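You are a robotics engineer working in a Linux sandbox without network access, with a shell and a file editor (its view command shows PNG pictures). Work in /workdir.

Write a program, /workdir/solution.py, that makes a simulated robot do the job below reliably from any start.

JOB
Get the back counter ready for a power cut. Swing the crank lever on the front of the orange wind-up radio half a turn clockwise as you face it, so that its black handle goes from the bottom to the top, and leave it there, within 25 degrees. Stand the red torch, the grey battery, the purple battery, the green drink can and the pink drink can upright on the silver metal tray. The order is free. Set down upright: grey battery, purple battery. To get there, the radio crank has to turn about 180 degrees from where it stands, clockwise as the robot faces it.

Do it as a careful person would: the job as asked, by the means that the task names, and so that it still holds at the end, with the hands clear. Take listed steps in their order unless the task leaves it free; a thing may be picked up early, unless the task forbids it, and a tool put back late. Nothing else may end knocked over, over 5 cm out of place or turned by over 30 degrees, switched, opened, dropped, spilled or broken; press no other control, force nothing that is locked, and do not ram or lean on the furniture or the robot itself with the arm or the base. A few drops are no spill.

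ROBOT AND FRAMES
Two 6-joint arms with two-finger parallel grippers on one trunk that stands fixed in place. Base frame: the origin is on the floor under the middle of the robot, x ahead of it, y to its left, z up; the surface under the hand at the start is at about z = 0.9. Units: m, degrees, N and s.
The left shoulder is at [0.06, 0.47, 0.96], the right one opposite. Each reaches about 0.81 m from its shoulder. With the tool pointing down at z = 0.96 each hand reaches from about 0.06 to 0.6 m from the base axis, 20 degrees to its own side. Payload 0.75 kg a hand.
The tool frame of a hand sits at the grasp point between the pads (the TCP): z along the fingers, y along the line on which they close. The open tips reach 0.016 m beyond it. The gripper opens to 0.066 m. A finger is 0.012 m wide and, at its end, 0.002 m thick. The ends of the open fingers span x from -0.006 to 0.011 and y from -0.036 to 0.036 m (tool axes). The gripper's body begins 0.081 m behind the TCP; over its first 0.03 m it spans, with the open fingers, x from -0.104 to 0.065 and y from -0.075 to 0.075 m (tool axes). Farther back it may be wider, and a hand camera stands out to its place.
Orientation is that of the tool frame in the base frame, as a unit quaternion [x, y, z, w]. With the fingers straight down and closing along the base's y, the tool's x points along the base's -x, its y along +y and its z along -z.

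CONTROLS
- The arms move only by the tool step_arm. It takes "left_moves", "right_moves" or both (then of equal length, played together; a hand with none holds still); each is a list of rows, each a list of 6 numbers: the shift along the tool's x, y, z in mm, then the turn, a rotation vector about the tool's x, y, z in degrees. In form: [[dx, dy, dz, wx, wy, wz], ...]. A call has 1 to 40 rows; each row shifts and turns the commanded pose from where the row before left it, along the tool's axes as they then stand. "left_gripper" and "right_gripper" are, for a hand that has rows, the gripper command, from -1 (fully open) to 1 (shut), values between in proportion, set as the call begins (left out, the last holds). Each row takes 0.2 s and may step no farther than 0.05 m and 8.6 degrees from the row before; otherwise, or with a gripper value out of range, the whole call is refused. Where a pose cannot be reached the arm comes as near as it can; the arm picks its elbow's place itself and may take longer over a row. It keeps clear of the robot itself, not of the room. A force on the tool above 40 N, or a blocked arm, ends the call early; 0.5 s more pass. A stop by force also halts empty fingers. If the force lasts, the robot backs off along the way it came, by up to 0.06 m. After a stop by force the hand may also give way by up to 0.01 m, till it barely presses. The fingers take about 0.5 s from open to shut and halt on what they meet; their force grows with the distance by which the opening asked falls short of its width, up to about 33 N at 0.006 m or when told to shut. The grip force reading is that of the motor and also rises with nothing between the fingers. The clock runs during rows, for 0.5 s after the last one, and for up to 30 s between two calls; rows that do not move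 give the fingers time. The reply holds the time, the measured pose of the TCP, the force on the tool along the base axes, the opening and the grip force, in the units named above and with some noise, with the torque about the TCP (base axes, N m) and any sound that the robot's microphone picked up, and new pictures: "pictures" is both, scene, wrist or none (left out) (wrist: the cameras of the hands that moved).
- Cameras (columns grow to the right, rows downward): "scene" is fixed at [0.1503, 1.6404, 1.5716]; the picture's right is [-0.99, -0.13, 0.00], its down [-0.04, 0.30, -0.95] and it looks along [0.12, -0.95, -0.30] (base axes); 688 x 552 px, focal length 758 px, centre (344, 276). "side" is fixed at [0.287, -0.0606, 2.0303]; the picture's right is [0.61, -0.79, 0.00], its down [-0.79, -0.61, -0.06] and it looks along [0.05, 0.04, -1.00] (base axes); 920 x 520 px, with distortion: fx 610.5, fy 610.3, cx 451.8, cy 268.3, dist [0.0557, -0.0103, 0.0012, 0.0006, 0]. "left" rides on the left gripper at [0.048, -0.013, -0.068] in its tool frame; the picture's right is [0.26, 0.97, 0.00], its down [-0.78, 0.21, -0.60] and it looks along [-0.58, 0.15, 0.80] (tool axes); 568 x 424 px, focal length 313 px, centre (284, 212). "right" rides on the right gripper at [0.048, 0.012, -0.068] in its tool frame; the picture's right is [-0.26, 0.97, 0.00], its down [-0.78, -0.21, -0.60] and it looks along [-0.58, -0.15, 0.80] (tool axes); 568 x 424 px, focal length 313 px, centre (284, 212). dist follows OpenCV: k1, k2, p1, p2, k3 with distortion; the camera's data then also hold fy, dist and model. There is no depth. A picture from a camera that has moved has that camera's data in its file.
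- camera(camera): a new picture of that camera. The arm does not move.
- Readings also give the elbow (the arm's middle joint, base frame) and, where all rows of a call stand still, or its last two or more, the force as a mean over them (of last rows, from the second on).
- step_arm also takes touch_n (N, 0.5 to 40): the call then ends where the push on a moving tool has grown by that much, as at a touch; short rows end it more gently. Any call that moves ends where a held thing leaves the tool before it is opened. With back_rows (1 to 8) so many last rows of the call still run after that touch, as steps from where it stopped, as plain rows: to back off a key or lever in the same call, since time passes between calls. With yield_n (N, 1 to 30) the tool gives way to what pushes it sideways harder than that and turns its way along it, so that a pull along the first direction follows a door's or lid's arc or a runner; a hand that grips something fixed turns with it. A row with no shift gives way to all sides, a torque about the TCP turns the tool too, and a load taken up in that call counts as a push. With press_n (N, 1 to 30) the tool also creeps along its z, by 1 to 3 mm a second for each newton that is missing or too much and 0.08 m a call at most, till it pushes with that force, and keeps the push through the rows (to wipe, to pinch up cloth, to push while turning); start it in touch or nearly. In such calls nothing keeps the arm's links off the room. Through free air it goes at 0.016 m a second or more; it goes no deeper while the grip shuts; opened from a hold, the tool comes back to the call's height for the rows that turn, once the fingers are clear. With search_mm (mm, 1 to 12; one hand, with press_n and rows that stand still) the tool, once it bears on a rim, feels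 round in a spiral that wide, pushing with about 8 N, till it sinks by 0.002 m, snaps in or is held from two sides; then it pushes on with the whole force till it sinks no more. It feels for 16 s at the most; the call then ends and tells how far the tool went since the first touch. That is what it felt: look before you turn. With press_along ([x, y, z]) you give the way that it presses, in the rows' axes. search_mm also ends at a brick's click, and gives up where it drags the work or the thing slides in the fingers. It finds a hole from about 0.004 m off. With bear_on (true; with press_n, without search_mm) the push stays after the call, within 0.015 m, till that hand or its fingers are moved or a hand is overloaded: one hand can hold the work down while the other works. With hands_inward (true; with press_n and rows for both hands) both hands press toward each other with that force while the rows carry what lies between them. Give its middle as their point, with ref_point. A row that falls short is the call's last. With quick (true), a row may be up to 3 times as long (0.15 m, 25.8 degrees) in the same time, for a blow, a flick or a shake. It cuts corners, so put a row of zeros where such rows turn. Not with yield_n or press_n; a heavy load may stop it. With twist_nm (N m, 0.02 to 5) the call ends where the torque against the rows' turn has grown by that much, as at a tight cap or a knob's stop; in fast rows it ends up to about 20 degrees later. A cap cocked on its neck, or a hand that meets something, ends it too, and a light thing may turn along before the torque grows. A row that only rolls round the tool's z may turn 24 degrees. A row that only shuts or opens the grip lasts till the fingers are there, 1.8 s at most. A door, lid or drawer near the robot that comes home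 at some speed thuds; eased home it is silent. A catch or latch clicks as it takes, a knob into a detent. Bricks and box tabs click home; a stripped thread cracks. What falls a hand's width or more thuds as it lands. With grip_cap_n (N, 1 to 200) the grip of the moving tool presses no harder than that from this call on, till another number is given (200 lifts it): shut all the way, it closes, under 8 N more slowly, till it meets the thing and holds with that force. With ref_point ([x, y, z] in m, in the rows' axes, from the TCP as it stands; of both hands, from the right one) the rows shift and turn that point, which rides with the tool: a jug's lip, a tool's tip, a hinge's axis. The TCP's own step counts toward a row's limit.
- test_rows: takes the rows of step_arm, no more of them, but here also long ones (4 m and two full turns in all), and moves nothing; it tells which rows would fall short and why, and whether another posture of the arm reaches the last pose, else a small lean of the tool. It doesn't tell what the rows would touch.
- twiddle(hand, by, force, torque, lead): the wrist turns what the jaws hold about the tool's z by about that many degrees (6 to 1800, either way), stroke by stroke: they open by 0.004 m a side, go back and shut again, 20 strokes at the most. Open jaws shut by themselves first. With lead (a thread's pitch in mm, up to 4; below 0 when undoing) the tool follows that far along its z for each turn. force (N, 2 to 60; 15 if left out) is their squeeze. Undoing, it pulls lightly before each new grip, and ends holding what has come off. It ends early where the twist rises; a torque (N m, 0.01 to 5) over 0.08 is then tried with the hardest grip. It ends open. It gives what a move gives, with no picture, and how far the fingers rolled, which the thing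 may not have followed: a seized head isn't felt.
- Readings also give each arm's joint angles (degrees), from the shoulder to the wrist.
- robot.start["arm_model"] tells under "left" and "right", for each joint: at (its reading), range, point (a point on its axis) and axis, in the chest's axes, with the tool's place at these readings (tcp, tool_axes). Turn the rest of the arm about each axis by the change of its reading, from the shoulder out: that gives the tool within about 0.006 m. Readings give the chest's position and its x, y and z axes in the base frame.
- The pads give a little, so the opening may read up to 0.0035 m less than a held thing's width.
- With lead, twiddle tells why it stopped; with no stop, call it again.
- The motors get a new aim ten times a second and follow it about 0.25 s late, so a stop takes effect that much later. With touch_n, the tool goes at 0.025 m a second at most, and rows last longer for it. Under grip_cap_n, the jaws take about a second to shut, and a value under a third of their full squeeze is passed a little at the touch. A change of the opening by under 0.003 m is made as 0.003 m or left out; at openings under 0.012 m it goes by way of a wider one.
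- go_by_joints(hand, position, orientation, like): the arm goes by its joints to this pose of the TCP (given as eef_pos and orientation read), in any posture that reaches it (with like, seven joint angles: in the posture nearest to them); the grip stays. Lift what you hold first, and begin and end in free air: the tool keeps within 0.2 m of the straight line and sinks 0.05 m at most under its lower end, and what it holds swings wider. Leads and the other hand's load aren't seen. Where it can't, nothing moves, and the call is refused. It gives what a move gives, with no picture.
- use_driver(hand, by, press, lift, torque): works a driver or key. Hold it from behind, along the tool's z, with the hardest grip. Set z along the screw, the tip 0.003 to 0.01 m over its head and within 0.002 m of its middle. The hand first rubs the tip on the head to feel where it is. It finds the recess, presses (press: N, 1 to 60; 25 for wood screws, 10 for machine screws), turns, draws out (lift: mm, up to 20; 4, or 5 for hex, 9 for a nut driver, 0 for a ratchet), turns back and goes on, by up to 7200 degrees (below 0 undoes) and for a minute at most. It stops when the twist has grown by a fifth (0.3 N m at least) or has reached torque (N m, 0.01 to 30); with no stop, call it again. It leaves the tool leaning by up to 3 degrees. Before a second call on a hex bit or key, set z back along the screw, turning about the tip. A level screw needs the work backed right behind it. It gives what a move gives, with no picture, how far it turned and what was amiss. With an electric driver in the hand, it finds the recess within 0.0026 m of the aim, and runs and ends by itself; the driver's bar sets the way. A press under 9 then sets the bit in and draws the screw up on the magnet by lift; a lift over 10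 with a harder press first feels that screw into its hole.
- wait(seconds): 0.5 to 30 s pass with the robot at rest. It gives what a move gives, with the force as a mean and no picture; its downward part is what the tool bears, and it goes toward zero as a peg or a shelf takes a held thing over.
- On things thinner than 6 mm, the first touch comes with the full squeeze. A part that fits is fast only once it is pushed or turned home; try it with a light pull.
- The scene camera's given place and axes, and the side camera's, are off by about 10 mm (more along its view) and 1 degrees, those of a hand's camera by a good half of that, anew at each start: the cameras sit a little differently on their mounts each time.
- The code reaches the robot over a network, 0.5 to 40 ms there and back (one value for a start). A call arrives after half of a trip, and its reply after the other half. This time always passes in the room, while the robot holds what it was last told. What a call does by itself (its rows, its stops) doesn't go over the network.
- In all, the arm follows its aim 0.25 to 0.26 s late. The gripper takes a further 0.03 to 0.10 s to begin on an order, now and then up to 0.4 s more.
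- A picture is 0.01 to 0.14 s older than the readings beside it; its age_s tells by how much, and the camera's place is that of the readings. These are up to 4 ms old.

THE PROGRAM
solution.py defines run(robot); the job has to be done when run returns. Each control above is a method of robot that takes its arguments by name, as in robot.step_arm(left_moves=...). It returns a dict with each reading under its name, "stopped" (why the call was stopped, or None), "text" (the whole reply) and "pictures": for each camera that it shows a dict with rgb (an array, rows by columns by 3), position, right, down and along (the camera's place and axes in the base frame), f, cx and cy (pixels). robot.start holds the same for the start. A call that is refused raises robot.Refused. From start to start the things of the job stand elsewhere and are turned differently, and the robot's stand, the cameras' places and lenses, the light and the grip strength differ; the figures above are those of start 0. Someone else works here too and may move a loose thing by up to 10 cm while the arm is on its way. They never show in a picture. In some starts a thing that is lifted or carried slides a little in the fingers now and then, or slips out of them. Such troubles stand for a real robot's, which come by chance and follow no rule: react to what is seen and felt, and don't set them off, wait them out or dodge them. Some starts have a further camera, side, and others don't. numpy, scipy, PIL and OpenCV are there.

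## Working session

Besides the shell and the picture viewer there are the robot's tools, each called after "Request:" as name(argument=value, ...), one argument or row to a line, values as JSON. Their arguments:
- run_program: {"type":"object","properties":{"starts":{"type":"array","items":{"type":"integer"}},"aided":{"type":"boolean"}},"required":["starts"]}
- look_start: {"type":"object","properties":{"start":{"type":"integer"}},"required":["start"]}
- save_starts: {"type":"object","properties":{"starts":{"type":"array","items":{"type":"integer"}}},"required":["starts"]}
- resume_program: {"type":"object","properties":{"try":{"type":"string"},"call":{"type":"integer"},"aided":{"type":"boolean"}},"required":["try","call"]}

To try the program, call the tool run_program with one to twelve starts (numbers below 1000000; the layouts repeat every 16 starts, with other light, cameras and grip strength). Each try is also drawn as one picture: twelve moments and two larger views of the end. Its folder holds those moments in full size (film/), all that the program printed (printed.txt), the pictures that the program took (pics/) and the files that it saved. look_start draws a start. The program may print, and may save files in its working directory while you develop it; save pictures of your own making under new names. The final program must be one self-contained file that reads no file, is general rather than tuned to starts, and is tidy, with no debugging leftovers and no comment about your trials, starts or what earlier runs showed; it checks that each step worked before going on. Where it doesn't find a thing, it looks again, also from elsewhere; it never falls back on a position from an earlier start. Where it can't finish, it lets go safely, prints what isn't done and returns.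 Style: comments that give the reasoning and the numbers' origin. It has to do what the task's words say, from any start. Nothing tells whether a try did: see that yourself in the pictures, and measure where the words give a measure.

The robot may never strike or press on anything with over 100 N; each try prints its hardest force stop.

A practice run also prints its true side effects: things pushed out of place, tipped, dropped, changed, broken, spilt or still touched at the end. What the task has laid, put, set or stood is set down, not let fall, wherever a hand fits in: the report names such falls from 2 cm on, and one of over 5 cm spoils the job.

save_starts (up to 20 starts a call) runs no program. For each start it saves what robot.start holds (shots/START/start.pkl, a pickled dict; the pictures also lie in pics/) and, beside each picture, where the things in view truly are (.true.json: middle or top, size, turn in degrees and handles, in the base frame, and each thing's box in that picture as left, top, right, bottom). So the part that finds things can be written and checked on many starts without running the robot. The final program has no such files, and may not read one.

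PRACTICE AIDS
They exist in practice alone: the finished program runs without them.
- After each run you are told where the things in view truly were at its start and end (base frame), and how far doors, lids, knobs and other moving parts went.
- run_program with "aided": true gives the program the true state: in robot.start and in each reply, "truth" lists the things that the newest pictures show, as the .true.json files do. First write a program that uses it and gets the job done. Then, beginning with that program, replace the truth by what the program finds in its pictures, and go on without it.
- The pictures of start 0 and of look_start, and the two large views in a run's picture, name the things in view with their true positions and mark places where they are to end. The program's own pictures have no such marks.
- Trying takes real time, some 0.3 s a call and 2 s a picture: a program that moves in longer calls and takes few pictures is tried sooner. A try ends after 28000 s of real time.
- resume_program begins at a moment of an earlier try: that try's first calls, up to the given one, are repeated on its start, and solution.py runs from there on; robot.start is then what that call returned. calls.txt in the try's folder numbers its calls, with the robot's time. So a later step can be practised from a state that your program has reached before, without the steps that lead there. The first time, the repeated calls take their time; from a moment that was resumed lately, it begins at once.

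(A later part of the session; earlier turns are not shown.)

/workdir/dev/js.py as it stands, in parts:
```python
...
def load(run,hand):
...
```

View /workdir/view/b.png

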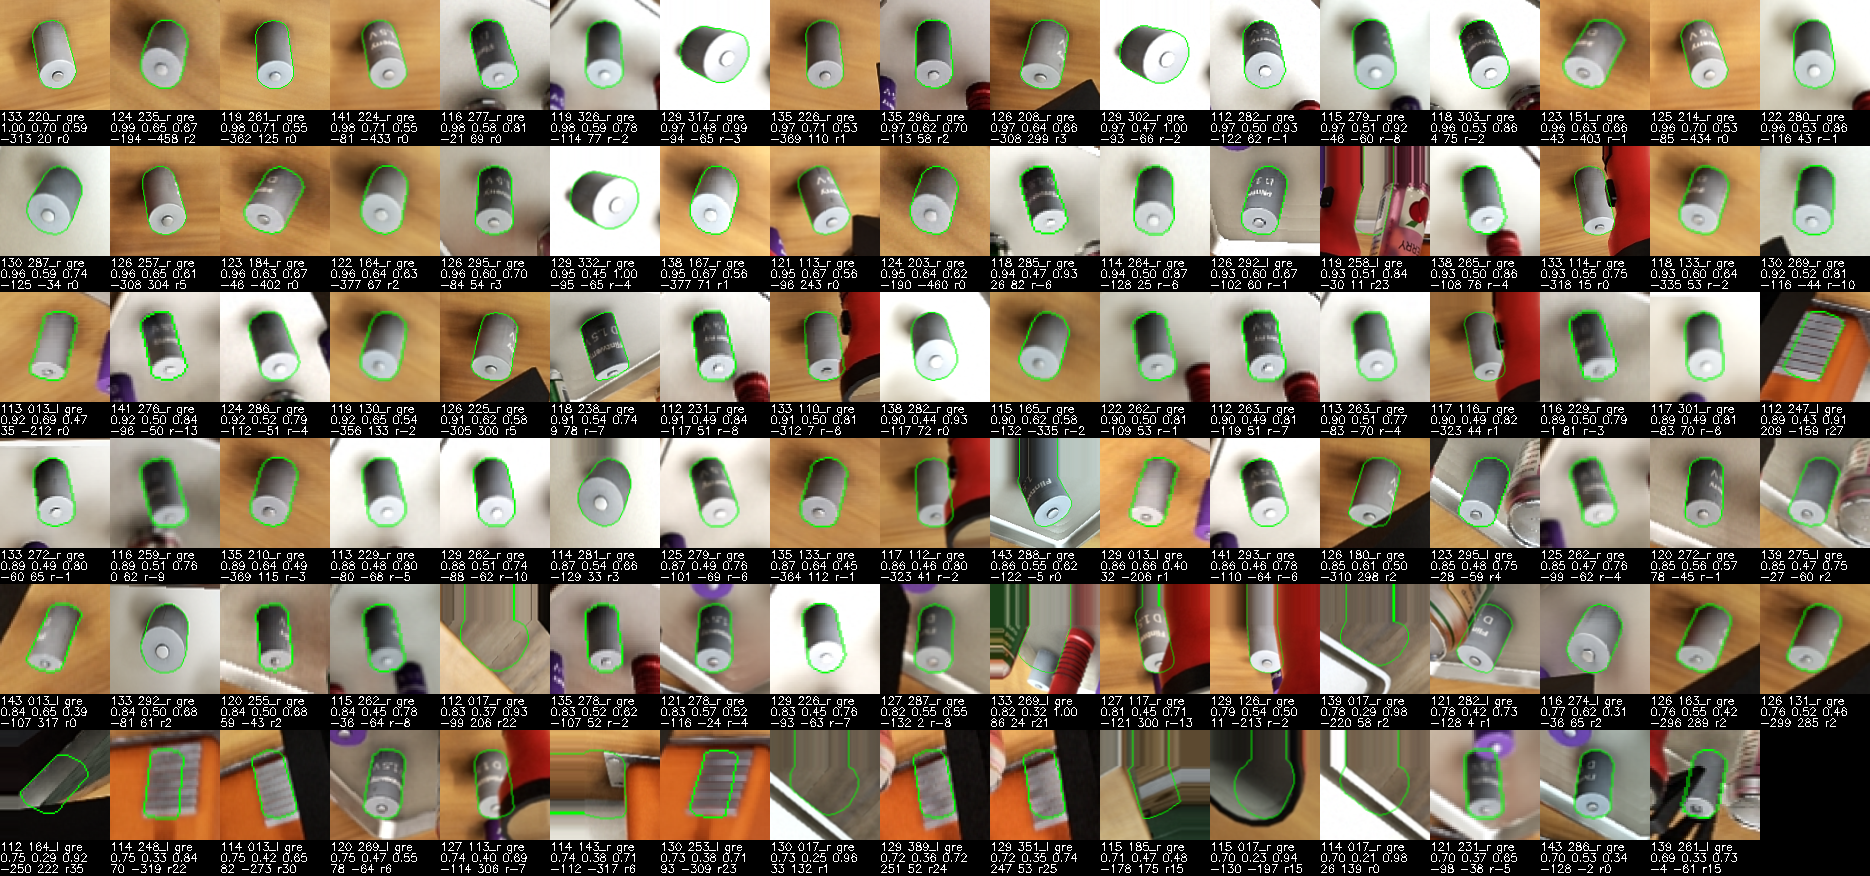

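View /workdir/view/c.png

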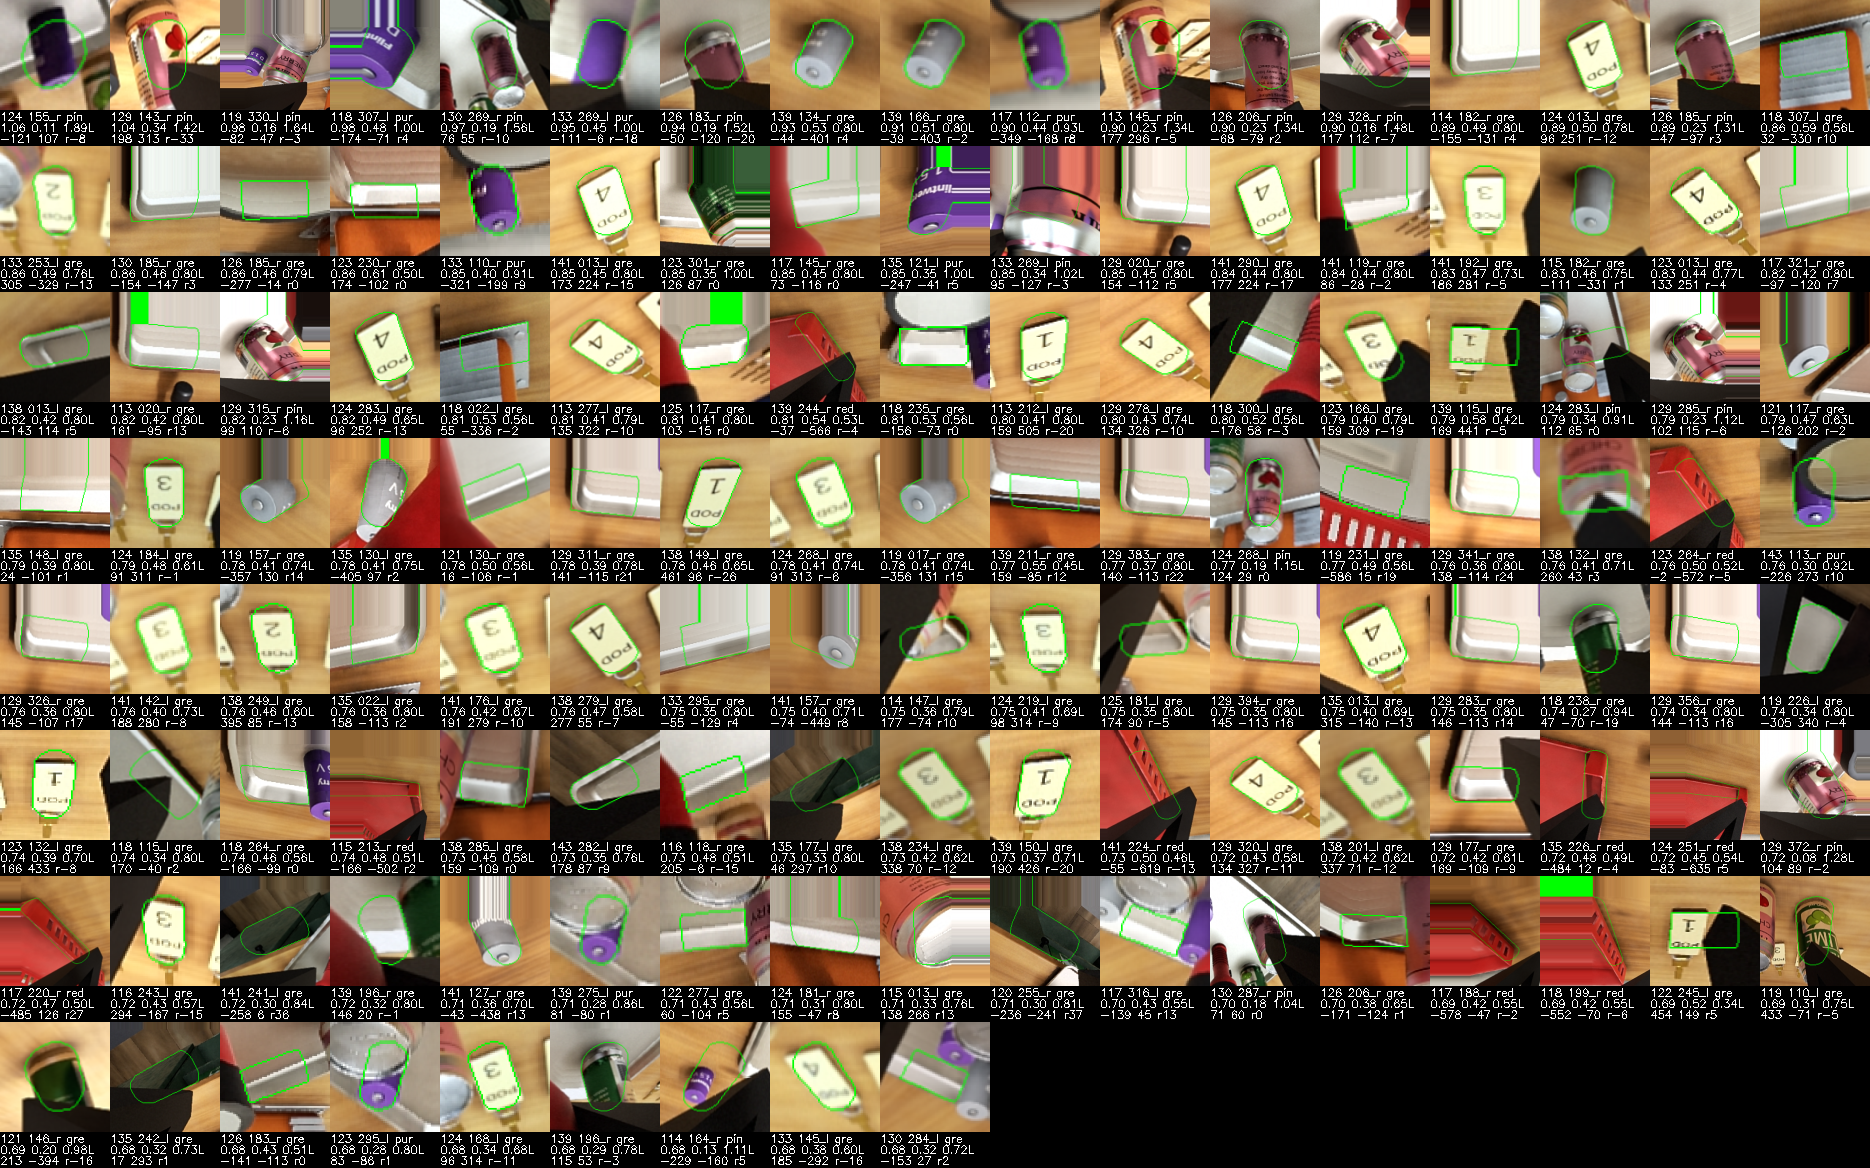

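View /workdir/view/a.png

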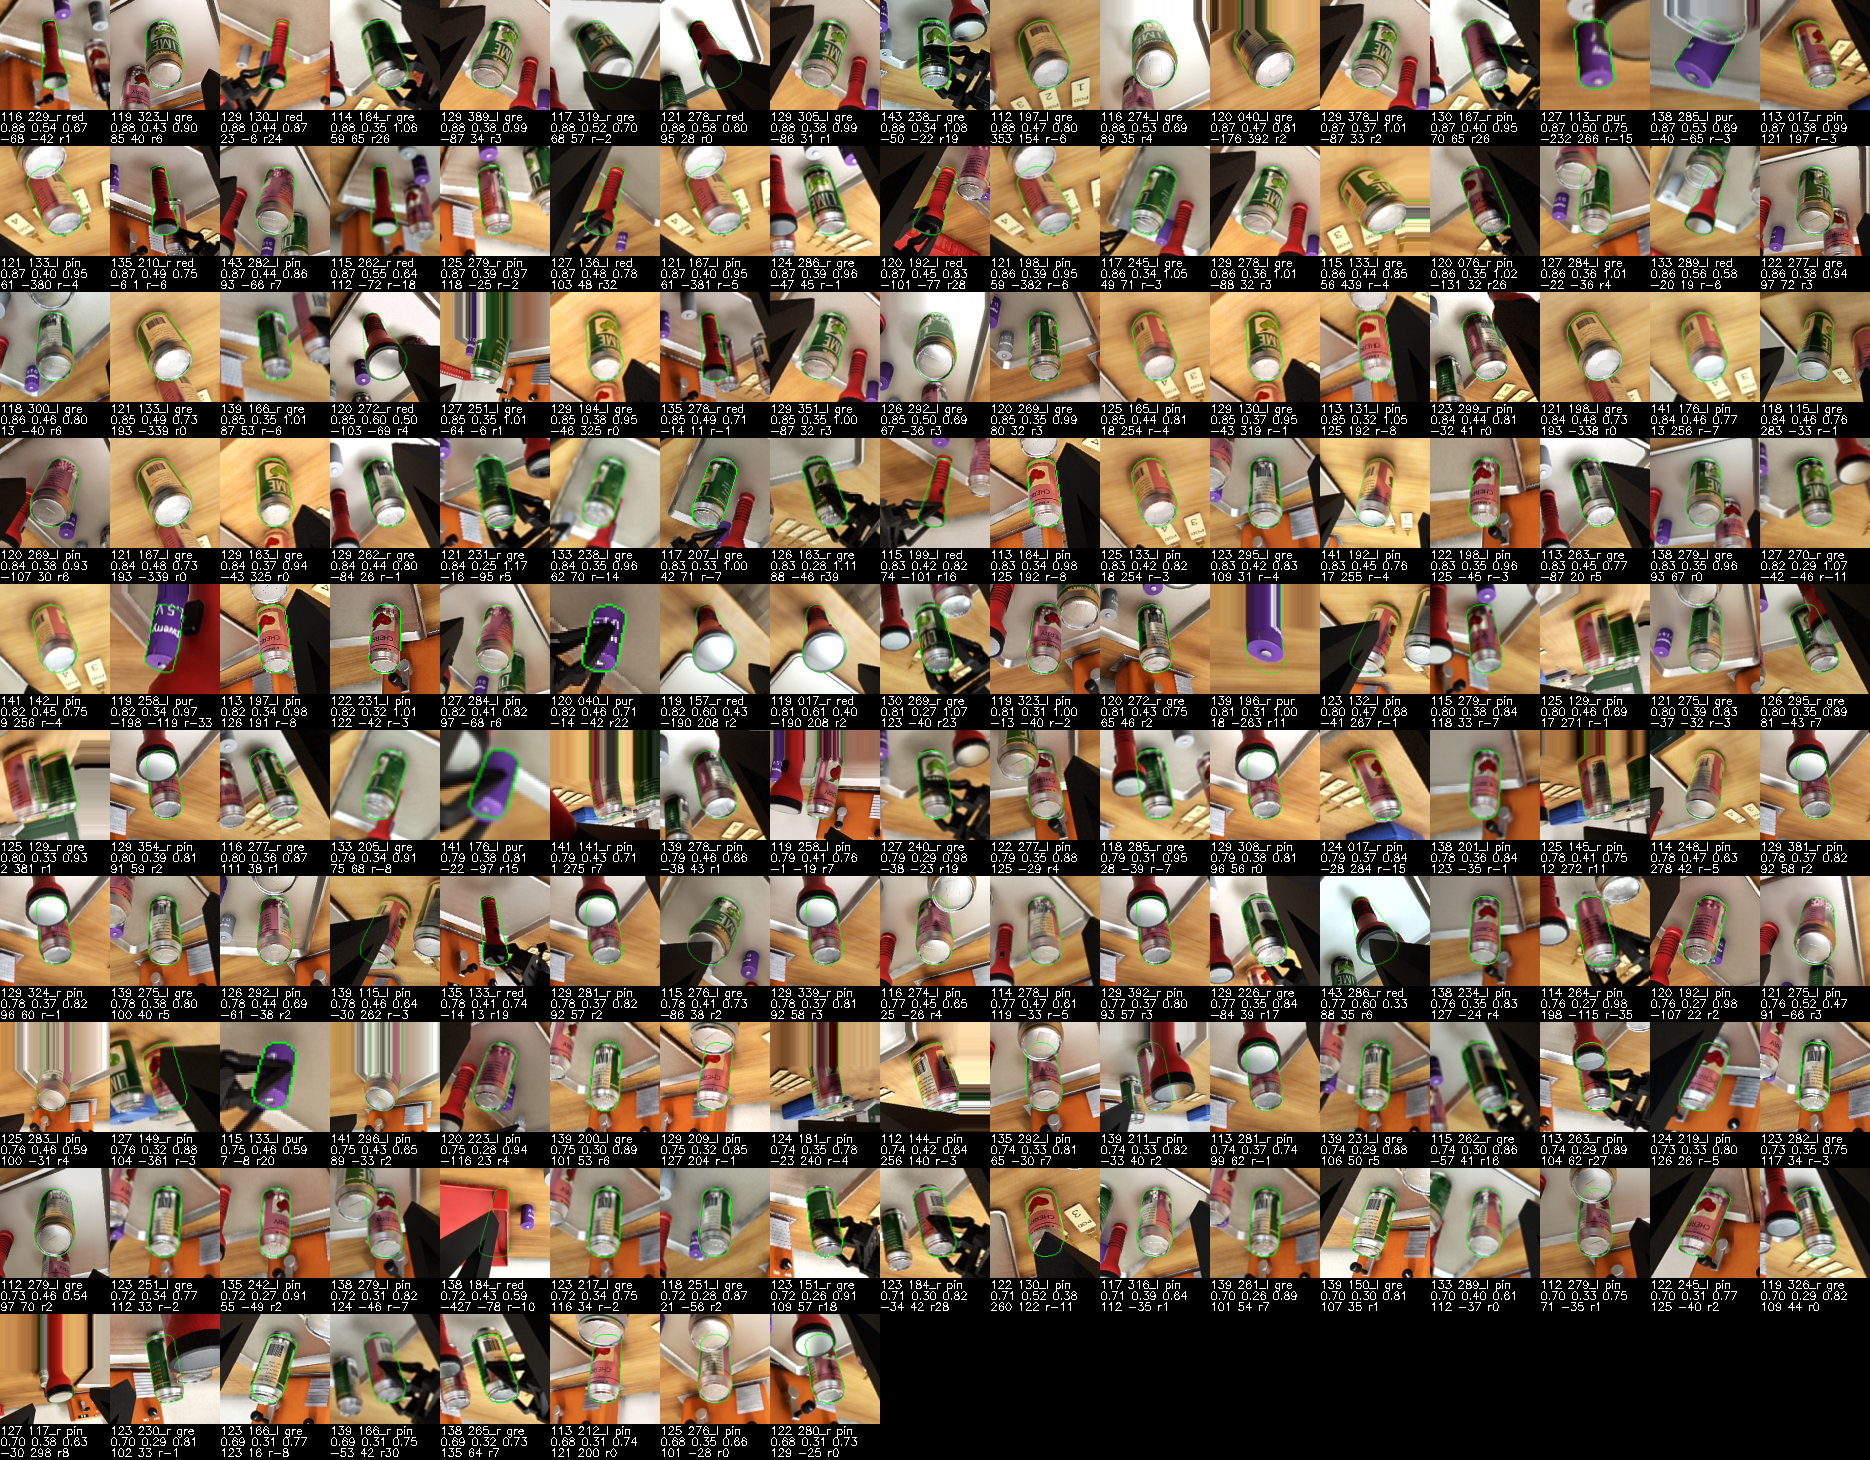

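```bash
cd /workdir && grep -c "LIES" runs/*/trace.txt | grep -v ":0"; grep "LIES" runs/*/trace.txt | cut -c6-125 | head -60; ls -lt dev/*.py | head -30; cat dev/l1.py; cat /tmp/a.txt /tmp/b.txt
```

```text
runs/024_start47/trace.txt:33
runs/024_start48/trace.txt:3
024_start47/trace.txt:[103] see green can 0.88 seen 1.00 rng 0.36 at (518.5 170.6) err (1.5 -3.4) tilt 90 LIES 14 -2 bia
024_start47/trace.txt:[105] see green can 0.97 seen 1.00 rng 0.30 at (518.8 170.0) err (1.9 -4.3) tilt 90 LIES 14 -2 bia
024_start47/trace.txt:[109] see green can 1.04 seen 1.00 rng 0.17 at (522.1 173.6) err (6.4 0.9) tilt 90 LIES 14 -1 bias
024_start47/trace.txt:[153] see green can 0.96 seen 1.00 rng 0.30 at (517.1 173.8) err (1.1 -5.2) tilt 90 LIES 20 -3 bia
024_start47/trace.txt:[178] see green can 0.80 seen 0.50 rng 0.47 at (520.4 185.3) err (8.7 21.3) tilt 90 LIES 13 -3 bia
024_start47/trace.txt:[181] see green can 0.82 seen 0.58 rng 0.39 at (522.2 181.7) err (9.3 -3.2) tilt 90 LIES 13 -6 bia
024_start47/trace.txt:[221] see green can 0.89 seen 0.53 rng 0.46 at (528.2 182.2) err (20.0 3.8) tilt 90 LIES 26 -3 bia
024_start47/trace.txt:[221] see pink can 1.10 seen 1.00 rng 0.32 at (476.0 -4.3) err (10.0 -3.3) tilt 90 LIES -66 1 bias
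024_start47/trace.txt:[223] see green can 0.89 seen 0.50 rng 0.45 at (531.2 182.1) err (18.8 2.9) tilt 90 LIES 27 -3 bia
024_start47/trace.txt:[223] see pink can 1.13 seen 1.00 rng 0.31 at (476.0 -3.5) err (10.0 -1.7) tilt 90 LIES -65 0 bias
024_start47/trace.txt:[227] see pink can 1.35 seen 1.00 rng 0.17 at (471.9 -5.2) err (4.3 -4.9) tilt 90 LIES -66 -0 bias
024_start47/trace.txt:[257] see pink can 1.34 seen 1.00 rng 0.18 at (472.9 -21.8) err (3.4 -4.9) tilt 90 LIES -66 -0 bia
024_start47/trace.txt:[265] see green can 0.95 seen 1.00 rng 0.39 at (527.3 179.3) err (-0.9 -3.5) tilt 90 LIES 21 -1 bi
024_start47/trace.txt:[265] see pink can 1.18 seen 0.85 rng 0.40 at (473.1 -22.2) err (6.1 -5.7) tilt 90 LIES -65 1 bias
024_start47/trace.txt:[267] see green can 0.86 seen 0.64 rng 0.47 at (529.6 182.0) err (16.6 6.7) tilt 90 LIES 25 -2 bia
024_start47/trace.txt:[267] see pink can 1.13 seen 1.00 rng 0.33 at (483.2 -10.6) err (13.2 6.4) tilt 90 LIES -65 -0 bia
024_start47/trace.txt:[269] see green can 0.89 seen 0.54 rng 0.45 at (529.3 182.4) err (13.1 3.8) tilt 90 LIES 24 -1 bia
024_start47/trace.txt:[269] see pink can 1.14 seen 1.00 rng 0.31 at (482.3 -11.1) err (11.5 5.5) tilt 90 LIES -63 -1 bia
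024_start47/trace.txt:[273] see pink can 1.36 seen 1.00 rng 0.17 at (475.6 -18.4) err (3.1 -4.2) tilt 90 LIES -65 -1 bia
024_start47/trace.txt:[309] see pink can 1.18 seen 1.00 rng 0.35 at (627.7 217.9) err (-3.3 -3.1) tilt 90 LIES -20 -1 bi
024_start47/trace.txt:[311] see pink can 1.34 seen 1.00 rng 0.32 at (636.4 216.6) err (12.2 -5.4) tilt 90 LIES -22 2 bia
024_start47/trace.txt:[314] see pink can 1.53 seen 0.70 rng 0.18 at (639.7 214.8) err (10.0 -7.0) tilt 90 LIES -21 4 bia
024_start47/trace.txt:[346] see pink can 1.49 seen 0.54 rng 0.19 at (465.2 535.3) err (19.6 4.2) tilt 90 LIES 17 4 bias 
024_start47/trace.txt:[364] see pink can 0.98 seen 0.39 rng 0.37 at (461.9 533.3) err (2.4 2.0) tilt 90 LIES 15 2 bias [
024_start47/trace.txt:[366] see green can 0.81 seen 1.00 rng 0.42 at (477.9 285.0) err (1.9 0.0) tilt 90 LIES 20 -2 bias
024_start47/trace.txt:[366] see pink can 1.29 seen 0.63 rng 0.41 at (459.2 531.6) err (1.1 1.4) tilt 90 LIES 14 -3 bias 
024_start47/trace.txt:[368] see green can 0.82 seen 1.00 rng 0.30 at (477.7 282.9) err (1.6 -3.2) tilt 90 LIES 21 -2 bia
024_start47/trace.txt:[371] see green can 0.70 seen 1.00 rng 0.18 at (477.3 283.3) err (1.2 -1.5) tilt 90 LIES 21 -1 bia
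024_start47/trace.txt:[401] see pink can 1.37 seen 1.00 rng 0.31 at (461.0 531.0) err (16.8 5.7) tilt 90 LIES 13 -2 bias
024_start47/trace.txt:[404] see pink can 1.21 seen 1.00 rng 0.18 at (454.9 528.6) err (1.2 2.2) tilt 90 LIES 13 -1 bias 
024_start47/trace.txt:[426] see pink can 1.08 seen 1.00 rng 0.33 at (471.7 511.7) err (16.7 6.7) tilt 90 LIES 12 2 bias 
024_start47/trace.txt:[428] see pink can 1.05 seen 1.00 rng 0.31 at (471.7 511.6) err (16.6 6.6) tilt 90 LIES 12 2 bias 
024_start47/trace.txt:[431] see pink can 1.05 seen 0.96 rng 0.18 at (460.4 510.7) err (0.6 5.3) tilt 90 LIES 12 1 bias [
024_start48/trace.txt:[41] see green can 0.86 seen 0.64 rng 0.43 at (394.8 -87.7) err (-0.2 0.3) tilt 90 LIES -44 -3 bia
024_start48/trace.txt:[44] see green can 0.68 seen 1.00 rng 0.32 at (401.9 -83.0) err (13.1 9.2) tilt 90 LIES -42 -3 bia
024_start48/trace.txt:[47] see green can 0.88 seen 1.00 rng 0.19 at (396.9 -89.5) err (0.2 -3.8) tilt 90 LIES -42 -1 bia
-rw-r--r-- 1 agent agent 1351 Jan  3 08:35 dev/hv.py
-rw-r--r-- 1 agent agent 1179 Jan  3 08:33 dev/q1.py
-rw-r--r-- 1 agent agent  717 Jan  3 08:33 dev/phv.py
-rw-r--r-- 1 agent agent 1181 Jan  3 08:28 dev/ph.py
-rw-r--r-- 1 agent agent 2348 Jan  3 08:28 dev/pics.py
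-rw-r--r-- 1 agent agent 1461 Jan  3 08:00 dev/chk.py
-rw-r--r-- 1 agent agent 1729 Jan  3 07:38 dev/mem2.py
-rw-r--r-- 1 agent agent 1385 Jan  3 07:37 dev/mem.py
-rw-r--r-- 1 agent agent  294 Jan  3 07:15 dev/mem0.py
-rw-r--r-- 1 agent agent 1229 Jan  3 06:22 dev/e10.py
-rw-r--r-- 1 agent agent 1029 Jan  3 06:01 dev/r6.py
-rw-r--r-- 1 agent agent 1413 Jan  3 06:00 dev/e9.py
-rw-r--r-- 1 agent agent 1021 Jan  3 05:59 dev/v2.py
-rw-r--r-- 1 agent agent  393 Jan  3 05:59 dev/v1.py
-rw-r--r-- 1 agent agent  465 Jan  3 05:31 dev/h3.py
-rw-r--r-- 1 agent agent 4329 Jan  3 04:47 dev/hook.py
-rw-r--r-- 1 agent agent  627 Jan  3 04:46 dev/p6.py
-rw-r--r-- 1 agent agent  813 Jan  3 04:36 dev/t1.py
-rw-r--r-- 1 agent agent  782 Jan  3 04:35 dev/h2.py
-rw-r--r-- 1 agent agent 1181 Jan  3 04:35 dev/h1.py
-rw-r--r-- 1 agent agent 1542 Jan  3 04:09 dev/slides.py
-rw-r--r-- 1 agent agent 1587 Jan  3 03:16 dev/l1.py
-rw-r--r-- 1 agent agent 1260 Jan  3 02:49 dev/r5.py
-rw-r--r-- 1 agent agent 3265 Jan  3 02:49 dev/route.py
-rw-r--r-- 1 agent agent 1121 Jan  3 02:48 dev/r4.py
-rw-r--r-- 1 agent agent  325 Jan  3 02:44 dev/r3.py
-rw-r--r-- 1 agent agent  577 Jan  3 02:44 dev/r2.py
-rw-r--r-- 1 agent agent  284 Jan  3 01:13 dev/p5.py
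-rw-r--r-- 1 agent agent 1331 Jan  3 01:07 dev/g5.py
-rw-r--r-- 1 agent agent 1191 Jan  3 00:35 dev/g4.py
from route import *
import time
CASES=[('023_start45','red torch',(.375,.186),(.484,.116),34),('023_start45','pink can',(.58,.13),(.611,.148),75),('023_start45','grey battery',(.512,-.176),(.51,-.218),99),('023_start45','green can',(.502,.227),(.372,.222),122),
('023_start46','green can',(.383,.443),(.332,.413),52),('022_start32','red torch',(.45,-.2),(.397,-.176),168)]
ims=[]
for run,name,last,true,first in [CASES[int(k)] for k in sys.argv[2:]]:
    L=load(run); B=biases(run,L); n=0
    for i,h in shots(L):
        if i<first: continue
        v=view_of(L,i,h,B[h]); c=np.r_[true,.93]
        if not v.shows(c) or np.linalg.norm(c-v.eye)>.55: continue
        n+=1
        if n>9: break
        t0=time.process_time()
        th=Thing(name,np.r_[last,TOP],.03); sd=lying_seeds(v,name,th); t1=time.process_time()
        G=sorted((fit_thing(v,name,*s) for s in sd),key=lambda g:-g.score); U=sorted((fit_thing(v,name,*s) for s in standing_seeds(v,name)),key=lambda g:-g.score)
        print(run[-2:],name,i,'%.1fs'%(t1-t0),' | '.join('%.2f e%.2f c%.2f s%.2f (%.0f %.0f) az %.0f sl %.0f'%(g.score,g.edges,g.colour,g.seen,*(1000*(g.place[:2]-true)),heading(g.axis),np.degrees(g.axis[2])) for g in G[:2]),' UP',' '.join('%.2f/%.2f'%(g.score,g.seen) for g in U[:1]))
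        im=v.rgb.copy()
        if G: draw(im,v,G[0])
        u=np.clip(v.project(c),120,2*v.centre-120).astype(int); im=cv2.resize(im[u[1]-120:u[1]+120,u[0]-120:u[0]+120],(300,300)); cv2.putText(im,'%d'%i,(5,20),0,.6,(255,255,0),2); ims.append(im)
cv2.imwrite('/workdir/view/%s.png'%sys.argv[1],mont(ims,6)[...,::-1])
```

```bash
cd /workdir/dev && export OMP_NUM_THREADS=1 OPENBLAS_NUM_THREADS=1; python l1.py a 0 1 2 3 4 2>&1 | cut -c1-170; while pgrep -f "hv.py" >/dev/null; do sleep 5; done; grep unseen /tmp/a.txt /tmp/b.txt; python - <<'E'
import pickle,numpy as np
A=pickle.load(open('hv_a.pkl','rb'))+pickle.load(open('hv_b.pkl','rb'))
print(len(A))
for n in sorted({e['name'] for e in A}):
    S=[e for e in A if e['name']==n]
    print(n,len(S),*[k+' '+str(np.percentile([e[k] for e in S],[0,10,50,100]).round(2)) for k in('s','e','seen','cs','cseen','lean')])
for e in sorted(A,key=lambda e:e['s']):
    ok=e['cs']>min(.65,1.6*e['cseen']) and e['d']<.012
    if not ok or e['s']<.85: print(e['run'][-3:],e['n'],e['name'],'ok' if ok else 'FAIL',' '.join('%s %.2f'%(k,e[k]) for k in('lean','s','e','seen','cs','ce','cseen')),' '.join('%s %.0f'%(k,1000*e[k]) for k in('rise','d','jump','off')))
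E
```

```text
45 red torch 36 0.4s 1.03 e0.65 c0.76 s0.85 (21 14) az -101 sl 3 | 1.03 e0.65 c0.76 s0.85 (21 14) az -101 sl 2  UP 
45 red torch 38 0.4s 1.01 e0.66 c0.69 s1.00 (21 18) az -101 sl 2 | 1.01 e0.67 c0.68 s1.00 (21 19) az -101 sl 2  UP 
45 red torch 40 0.4s 1.08 e0.78 c0.60 s0.51 (30 22) az -100 sl 1 | 1.08 e0.78 c0.60 s0.51 (30 22) az -100 sl 1  UP 
45 red torch 60 0.2s   UP 
45 red torch 76 0.4s 1.08 e0.71 c0.74 s0.58 (12 -4) az -104 sl 6 | 0.41 e0.19 c0.44 s0.53 (22 41) az 77 sl 0  UP 
45 red torch 78 0.3s 0.87 e0.59 c0.57 s0.52 (19 -12) az -105 sl 6 | 0.57 e0.33 c0.48 s0.74 (24 21) az 76 sl -5  UP 
45 red torch 80 0.4s 1.08 e0.69 c0.77 s1.00 (13 -5) az -104 sl 5 | 0.47 e0.23 c0.48 s1.00 (23 28) az 78 sl 1  UP 
45 red torch 100 0.3s 0.80 e0.61 c0.40 s0.76 (10 5) az -101 sl 2 | 0.80 e0.59 c0.41 s0.75 (9 5) az -101 sl -0  UP 
45 red torch 102 0.0s   UP 
45 pink can 76 0.3s 0.82 e0.34 c0.97 s1.00 (5 -2) az 50 sl -0 | 0.77 e0.21 c1.12 s1.00 (1 -1) az -133 sl 2  UP 0.54/0.73
45 pink can 78 0.3s 0.75 e0.31 c0.88 s1.00 (-2 -0) az 51 sl 1 | 0.70 e0.28 c0.83 s1.00 (-2 -0) az -129 sl -0  UP 0.42/1.00
45 pink can 80 0.3s 0.82 e0.36 c0.93 s1.00 (4 -2) az 50 sl -1 | 0.82 e0.36 c0.92 s1.00 (4 -2) az 49 sl -0  UP 0.47/0.83
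45 pink can 104 0.2s   UP 0.34/1.00
45 pink can 123 0.3s 0.76 e0.27 c0.98 s1.00 (8 -5) az 53 sl -2 | 0.76 e0.28 c0.96 s1.00 (8 -4) az 55 sl -3  UP 0.48/0.78
45 pink can 125 0.3s 0.77 e0.35 c0.84 s1.00 (-2 -1) az 50 sl 0 | 0.46 e0.15 c0.63 s0.67 (-44 -19) az -149 sl -1  UP 0.49/0.73
45 pink can 127 0.3s 0.82 e0.35 c0.93 s1.00 (0 0) az 48 sl -2 | 0.54 e0.12 c0.84 s1.00 (8 27) az -29 sl -1  UP 0.51/0.59
45 pink can 131 0.3s 0.49 e0.18 c0.62 s0.67 (2 -13) az -130 sl -2 | 0.37 e0.11 c0.52 s0.95 (-59 -14) az 165 sl 4  UP 0.49/0.91
45 pink can 133 0.2s 0.63 e0.29 c0.70 s0.50 (1 -4) az 53 sl -3 | 0.63 e0.16 c0.93 s0.72 (25 18) az 106 sl 2  UP 0.48/0.90
45 grey battery 100 0.3s 1.07 e0.67 c0.80 s1.00 (-2 1) az -118 sl 4 | 1.06 e0.66 c0.80 s1.00 (-1 2) az -117 sl 4  UP 0.77/1.00
45 grey battery 102 0.3s 1.00 e0.60 c0.80 s1.00 (1 5) az -116 sl 2 | 0.71 e0.32 c0.78 s0.37 (75 300) az 22 sl -2  UP 0.48/1.00
45 grey battery 104 0.2s 1.15 e0.75 c0.80 s1.00 (6 6) az -115 sl -3 | 1.14 e0.74 c0.80 s1.00 (5 5) az -115 sl -3  UP 0.37/1.00
45 grey battery 138 0.3s 0.60 e0.28 c0.64 s1.00 (-34 265) az 16 sl 2 | 0.58 e0.26 c0.64 s1.00 (-88 243) az -160 sl -1  UP 0.45/1.00
45 grey battery 140 0.3s 0.99 e0.59 c0.80 s1.00 (8 9) az -114 sl -3 | 0.59 e0.27 c0.64 s1.00 (13 278) az 20 sl -2  UP 0.55/1.00
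45 grey battery 142 0.2s 1.03 e0.63 c0.80 s1.00 (0 2) az -117 sl 0 | 1.03 e0.63 c0.80 s1.00 (0 2) az -117 sl 0  UP 
45 grey battery 144 0.3s 1.04 e0.64 c0.80 s1.00 (2 3) az -116 sl -0 | 1.04 e0.64 c0.80 s1.00 (1 3) az -115 sl -1  UP 0.34/0.51
45 green can 125 0.3s 1.01 e0.45 c1.12 s0.51 (4 -10) az 114 sl 4 | 1.00 e0.43 c1.12 s0.50 (3 -8) az 114 sl 6  UP 0.57/0.89
45 green can 129 0.3s 0.76 e0.31 c0.89 s1.00 (16 -13) az 111 sl 7 | 0.62 e0.28 c0.69 s1.00 (15 -10) az -73 sl -6  UP 0.56/1.00
45 green can 135 0.3s 0.65 e0.32 c0.67 s0.67 (15 -16) az 114 sl 3 | 0.64 e0.30 c0.68 s0.67 (13 -15) az 116 sl 3  UP 0.52/1.00
45 green can 140 0.0s   UP 0.45/1.00
46 green can 53 0.3s 0.95 e0.45 c1.00 s0.41 (10 -0) az -151 sl 3 | 0.89 e0.39 c1.00 s0.41 (4 1) az -150 sl 2  UP 0.45/0.66
46 green can 55 0.2s 0.91 e0.42 c0.98 s0.47 (4 -0) az -148 sl -2 | 0.91 e0.42 c0.98 s0.47 (3 -0) az -149 sl -1  UP 0.61/0.91
Still running in the background as job /tmp/bash_jobs.1000/3c251fae2897 (pid 17455).
```

```bash
cd /workdir && sed -n 12,42p runs/032_start141/calls.txt | tr '\n' ';'; python - <<'E'
import cv2,numpy as np
ims=[cv2.imread(f'runs/032_start141/pics/{n}.png') for n in "026_left 029_left 055_left".split()]
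f=cv2.imread('runs/032_start141/film/03_104s.png')[130:290,400:580]; f=cv2.resize(f,(568,424),interpolation=cv2.INTER_CUBIC)
cv2.imwrite('view/a.png',np.vstack([np.hstack(ims[:2]),np.hstack([ims[2],f])]))
E
cat /tmp/a.txt /tmp/b.txt | tr '\n' ';'
```

```text
12 59.1 s step_arm;13 69.8 s step_arm;14 74.8 s step_arm;15 75.6 s step_arm;16 81.6 s step_arm;17 84.5 s step_arm;18 85.2 s step_arm;19 87.1 s step_arm;20 87.8 s step_arm;21 90.3 s step_arm;22 92.8 s step_arm;23 96.5 s step_arm;24 97.4 s step_arm;25 98.3 s step_arm;26 99.2 s step_arm;27 100.1 s step_arm;28 101.0 s step_arm;29 102.0 s step_arm;30 103.0 s step_arm;31 103.9 s step_arm;32 105.3 s step_arm;33 106.3 s step_arm;34 107.2 s step_arm;35 108.1 s step_arm;36 109.1 s step_arm;37 110.4 s step_arm;38 111.9 s step_arm;39 114.2 s step_arm;40 118.1 s step_arm;41 118.8 s step_arm;42 121.5 s step_arm;032_start124 5;unseen 032_start125 117_right red torch;032_start125 9;032_start126 16;032_start127 22;032_start129 28;032_start130 33;032_start133 37;032_start135 42;032_start138 47;032_start139 52;032_start141 57;031_start112 5;031_start113 11;unseen 031_start114 259_left pink can;031_start114 16;031_start115 21;031_start116 26;unseen 031_start117 124_right red torch;031_start117 30;031_start118 36;031_start119 41;031_start120 46;031_start121 51;031_start122 56;031_start123 61;
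```

View /workdir/view/a.png

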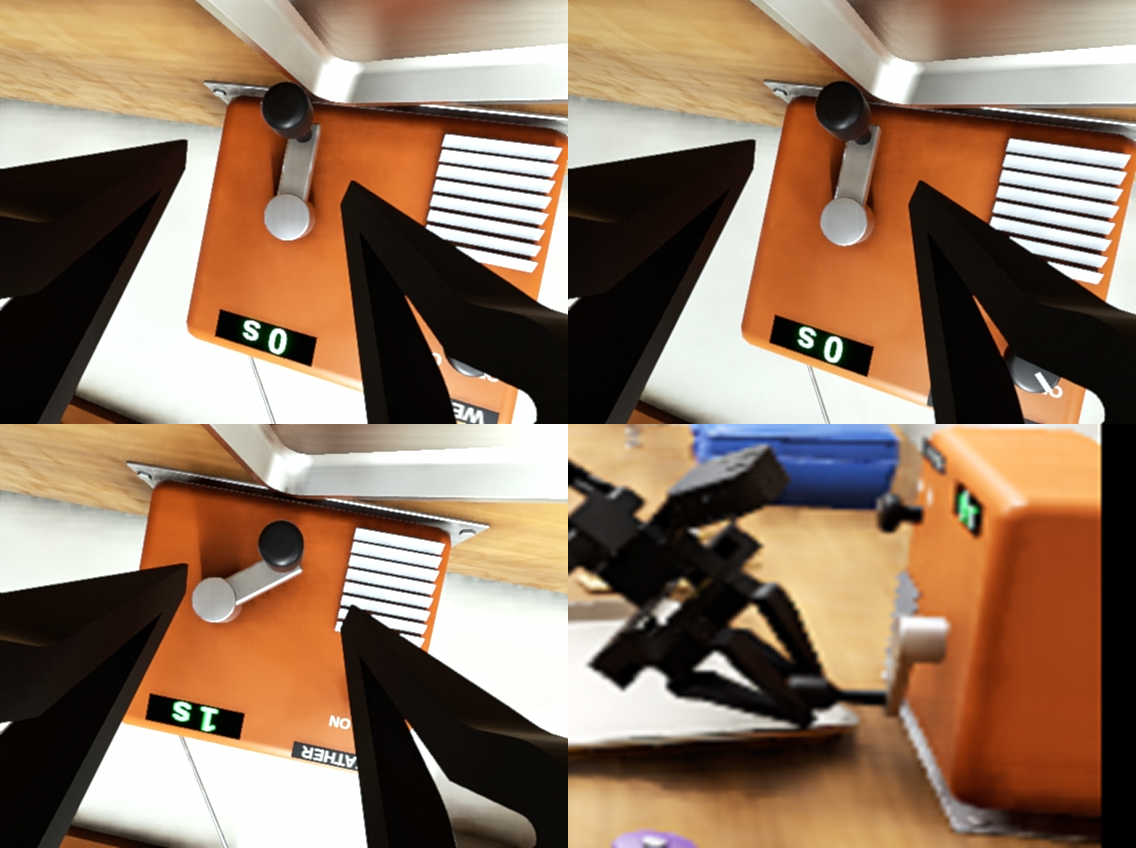

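```bash
cd /workdir/dev; kill -- -$(cat /tmp/bash_jobs.1000/3c251fae2897/pid); cat > hvs.py <<'E'
import pickle,numpy as np,glob
A=[e for f in glob.glob('hv_?.pkl') for e in pickle.load(open(f,'rb'))]
print(len(A))
for n in sorted({e['name'] for e in A}):
    S=[e for e in A if e['name']==n]
    print(n,len(S),*[k+' '+str(np.percentile([e[k] for e in S],[0,10,50,100]).round(2)) for k in('s','e','seen','cs','cseen','lean')])
for e in sorted(A,key=lambda e:e['s']):
    ok=e['cs']>min(.65,1.6*e['cseen']) and e['d']<.012
    if not ok or e['s']<.85: print(e['run'][-3:],e['n'],e['name'],'ok' if ok else 'FAIL',' '.join('%s %.2f'%(k,e[k]) for k in('lean','s','e','seen','cs','ce','cseen')),' '.join('%s %.0f'%(k,1000*e[k]) for k in('rise','d','jump','off')))
E
python hvs.py
```

```text
124
green can 25 s [0.71 0.76 0.95 1.19] e [0.34 0.42 0.51 0.61] seen [0.55 0.61 0.67 0.76] cs [0.53 0.62 0.89 1.05] cseen [0.23 0.37 0.44 0.58] lean [33.92 34.49 44.63 62.19]
grey battery 23 s [1.05 1.08 1.17 1.31] e [0.68 0.73 0.76 0.81] seen [0.75 0.8  1.   1.  ] cs [0.72 0.89 1.06 1.23] cseen [0.52 0.59 0.68 0.79] lean [34.15 34.29 34.84 54.61]
pink can 23 s [0.77 0.82 0.91 1.24] e [0.4  0.42 0.52 0.64] seen [0.57 0.61 0.65 0.87] cs [0.65 0.7  0.89 1.13] cseen [0.34 0.38 0.47 0.67] lean [24.27 34.54 44.33 62.05]
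purple battery 29 s [0.66 0.77 1.29 1.39] e [0.24 0.29 0.79 0.89] seen [0.61 0.72 0.94 1.  ] cs [0.37 0.54 1.11 1.35] cseen [0.45 0.59 0.68 0.81] lean [34.17 34.41 44.13 61.64]
red torch 24 s [0.99 1.01 1.07 1.18] e [0.57 0.65 0.71 0.77] seen [0.49 0.55 0.63 0.72] cs [0.27 0.39 0.64 0.93] cseen [0.17 0.23 0.35 0.46] lean [43.95 44.46 44.68 62.54]
126 216_right purple battery FAIL lean 44.54 s 0.66 e 0.28 seen 0.79 cs 0.37 ce 0.15 cseen 0.63 rise -1 d 6 jump 2 off 4
126 212_right purple battery FAIL lean 44.76 s 0.66 e 0.28 seen 0.77 cs 0.39 ce 0.17 cseen 0.65 rise -1 d 5 jump 13 off 5
113 191_right purple battery FAIL lean 35.36 s 0.69 e 0.24 seen 0.73 cs 0.47 ce 0.22 cseen 0.72 rise 6 d 15 jump 2 off 16
139 119_left green can ok lean 55.17 s 0.71 e 0.44 seen 0.67 cs 0.64 ce 0.42 cseen 0.39 rise -2 d 6 jump 10 off 2
143 224_left green can FAIL lean 62.19 s 0.73 e 0.34 seen 0.56 cs 0.53 ce 0.34 cseen 0.38 rise -6 d 7 jump 4 off 4
123 135_left green can ok lean 55.20 s 0.74 e 0.46 seen 0.67 cs 0.67 ce 0.41 cseen 0.36 rise -0 d 2 jump 6 off 2
123 169_left pink can ok lean 45.33 s 0.77 e 0.45 seen 0.65 cs 0.69 ce 0.45 cseen 0.43 rise -1 d 1 jump 5 off 1
143 220_left green can FAIL lean 62.06 s 0.78 e 0.38 seen 0.55 cs 0.55 ce 0.34 cseen 0.38 rise -6 d 6 jump 11 off 3
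139 153_left pink can ok lean 44.91 s 0.79 e 0.46 seen 0.65 cs 0.73 ce 0.47 cseen 0.46 rise -1 d 3 jump 6 off 2
129 189_right purple battery FAIL lean 34.17 s 0.79 e 0.29 seen 0.63 cs 0.56 ce 0.28 cseen 0.72 rise 6 d 17 jump 5 off 16
127 224_left green can ok lean 61.68 s 0.81 e 0.41 seen 0.60 cs 0.65 ce 0.39 cseen 0.42 rise -0 d 4 jump 13 off 1
120 062_left pink can ok lean 34.57 s 0.82 e 0.41 seen 0.70 cs 0.76 ce 0.52 cseen 0.42 rise 1 d 1 jump 2 off 2
120 241_left green can ok lean 54.79 s 0.82 e 0.44 seen 0.67 cs 0.60 ce 0.26 cseen 0.23 rise 4 d 2 jump 1 off 1
119 166_left pink can ok lean 44.36 s 0.83 e 0.50 seen 0.62 cs 0.82 ce 0.54 cseen 0.47 rise 1 d 1 jump 4 off 3
113 249_left pink can ok lean 62.05 s 0.84 e 0.40 seen 0.61 cs 0.65 ce 0.36 cseen 0.37 rise 5 d 1 jump 7 off 1
135 116_left red torch FAIL lean 54.74 s 1.03 e 0.67 seen 0.65 cs 0.27 ce 0.25 cseen 0.17 rise 10 d 5 jump 3 off 2
127 117_right red torch FAIL lean 44.86 s 1.04 e 0.77 seen 0.55 cs 0.47 ce 0.36 cseen 0.31 rise -4 d 7 jump 3 off 3
127 122_right red torch FAIL lean 44.86 s 1.07 e 0.76 seen 0.57 cs 0.34 ce 0.30 cseen 0.25 rise -4 d 5 jump 1 off 1bash: kill: (-17455) - No such process
```

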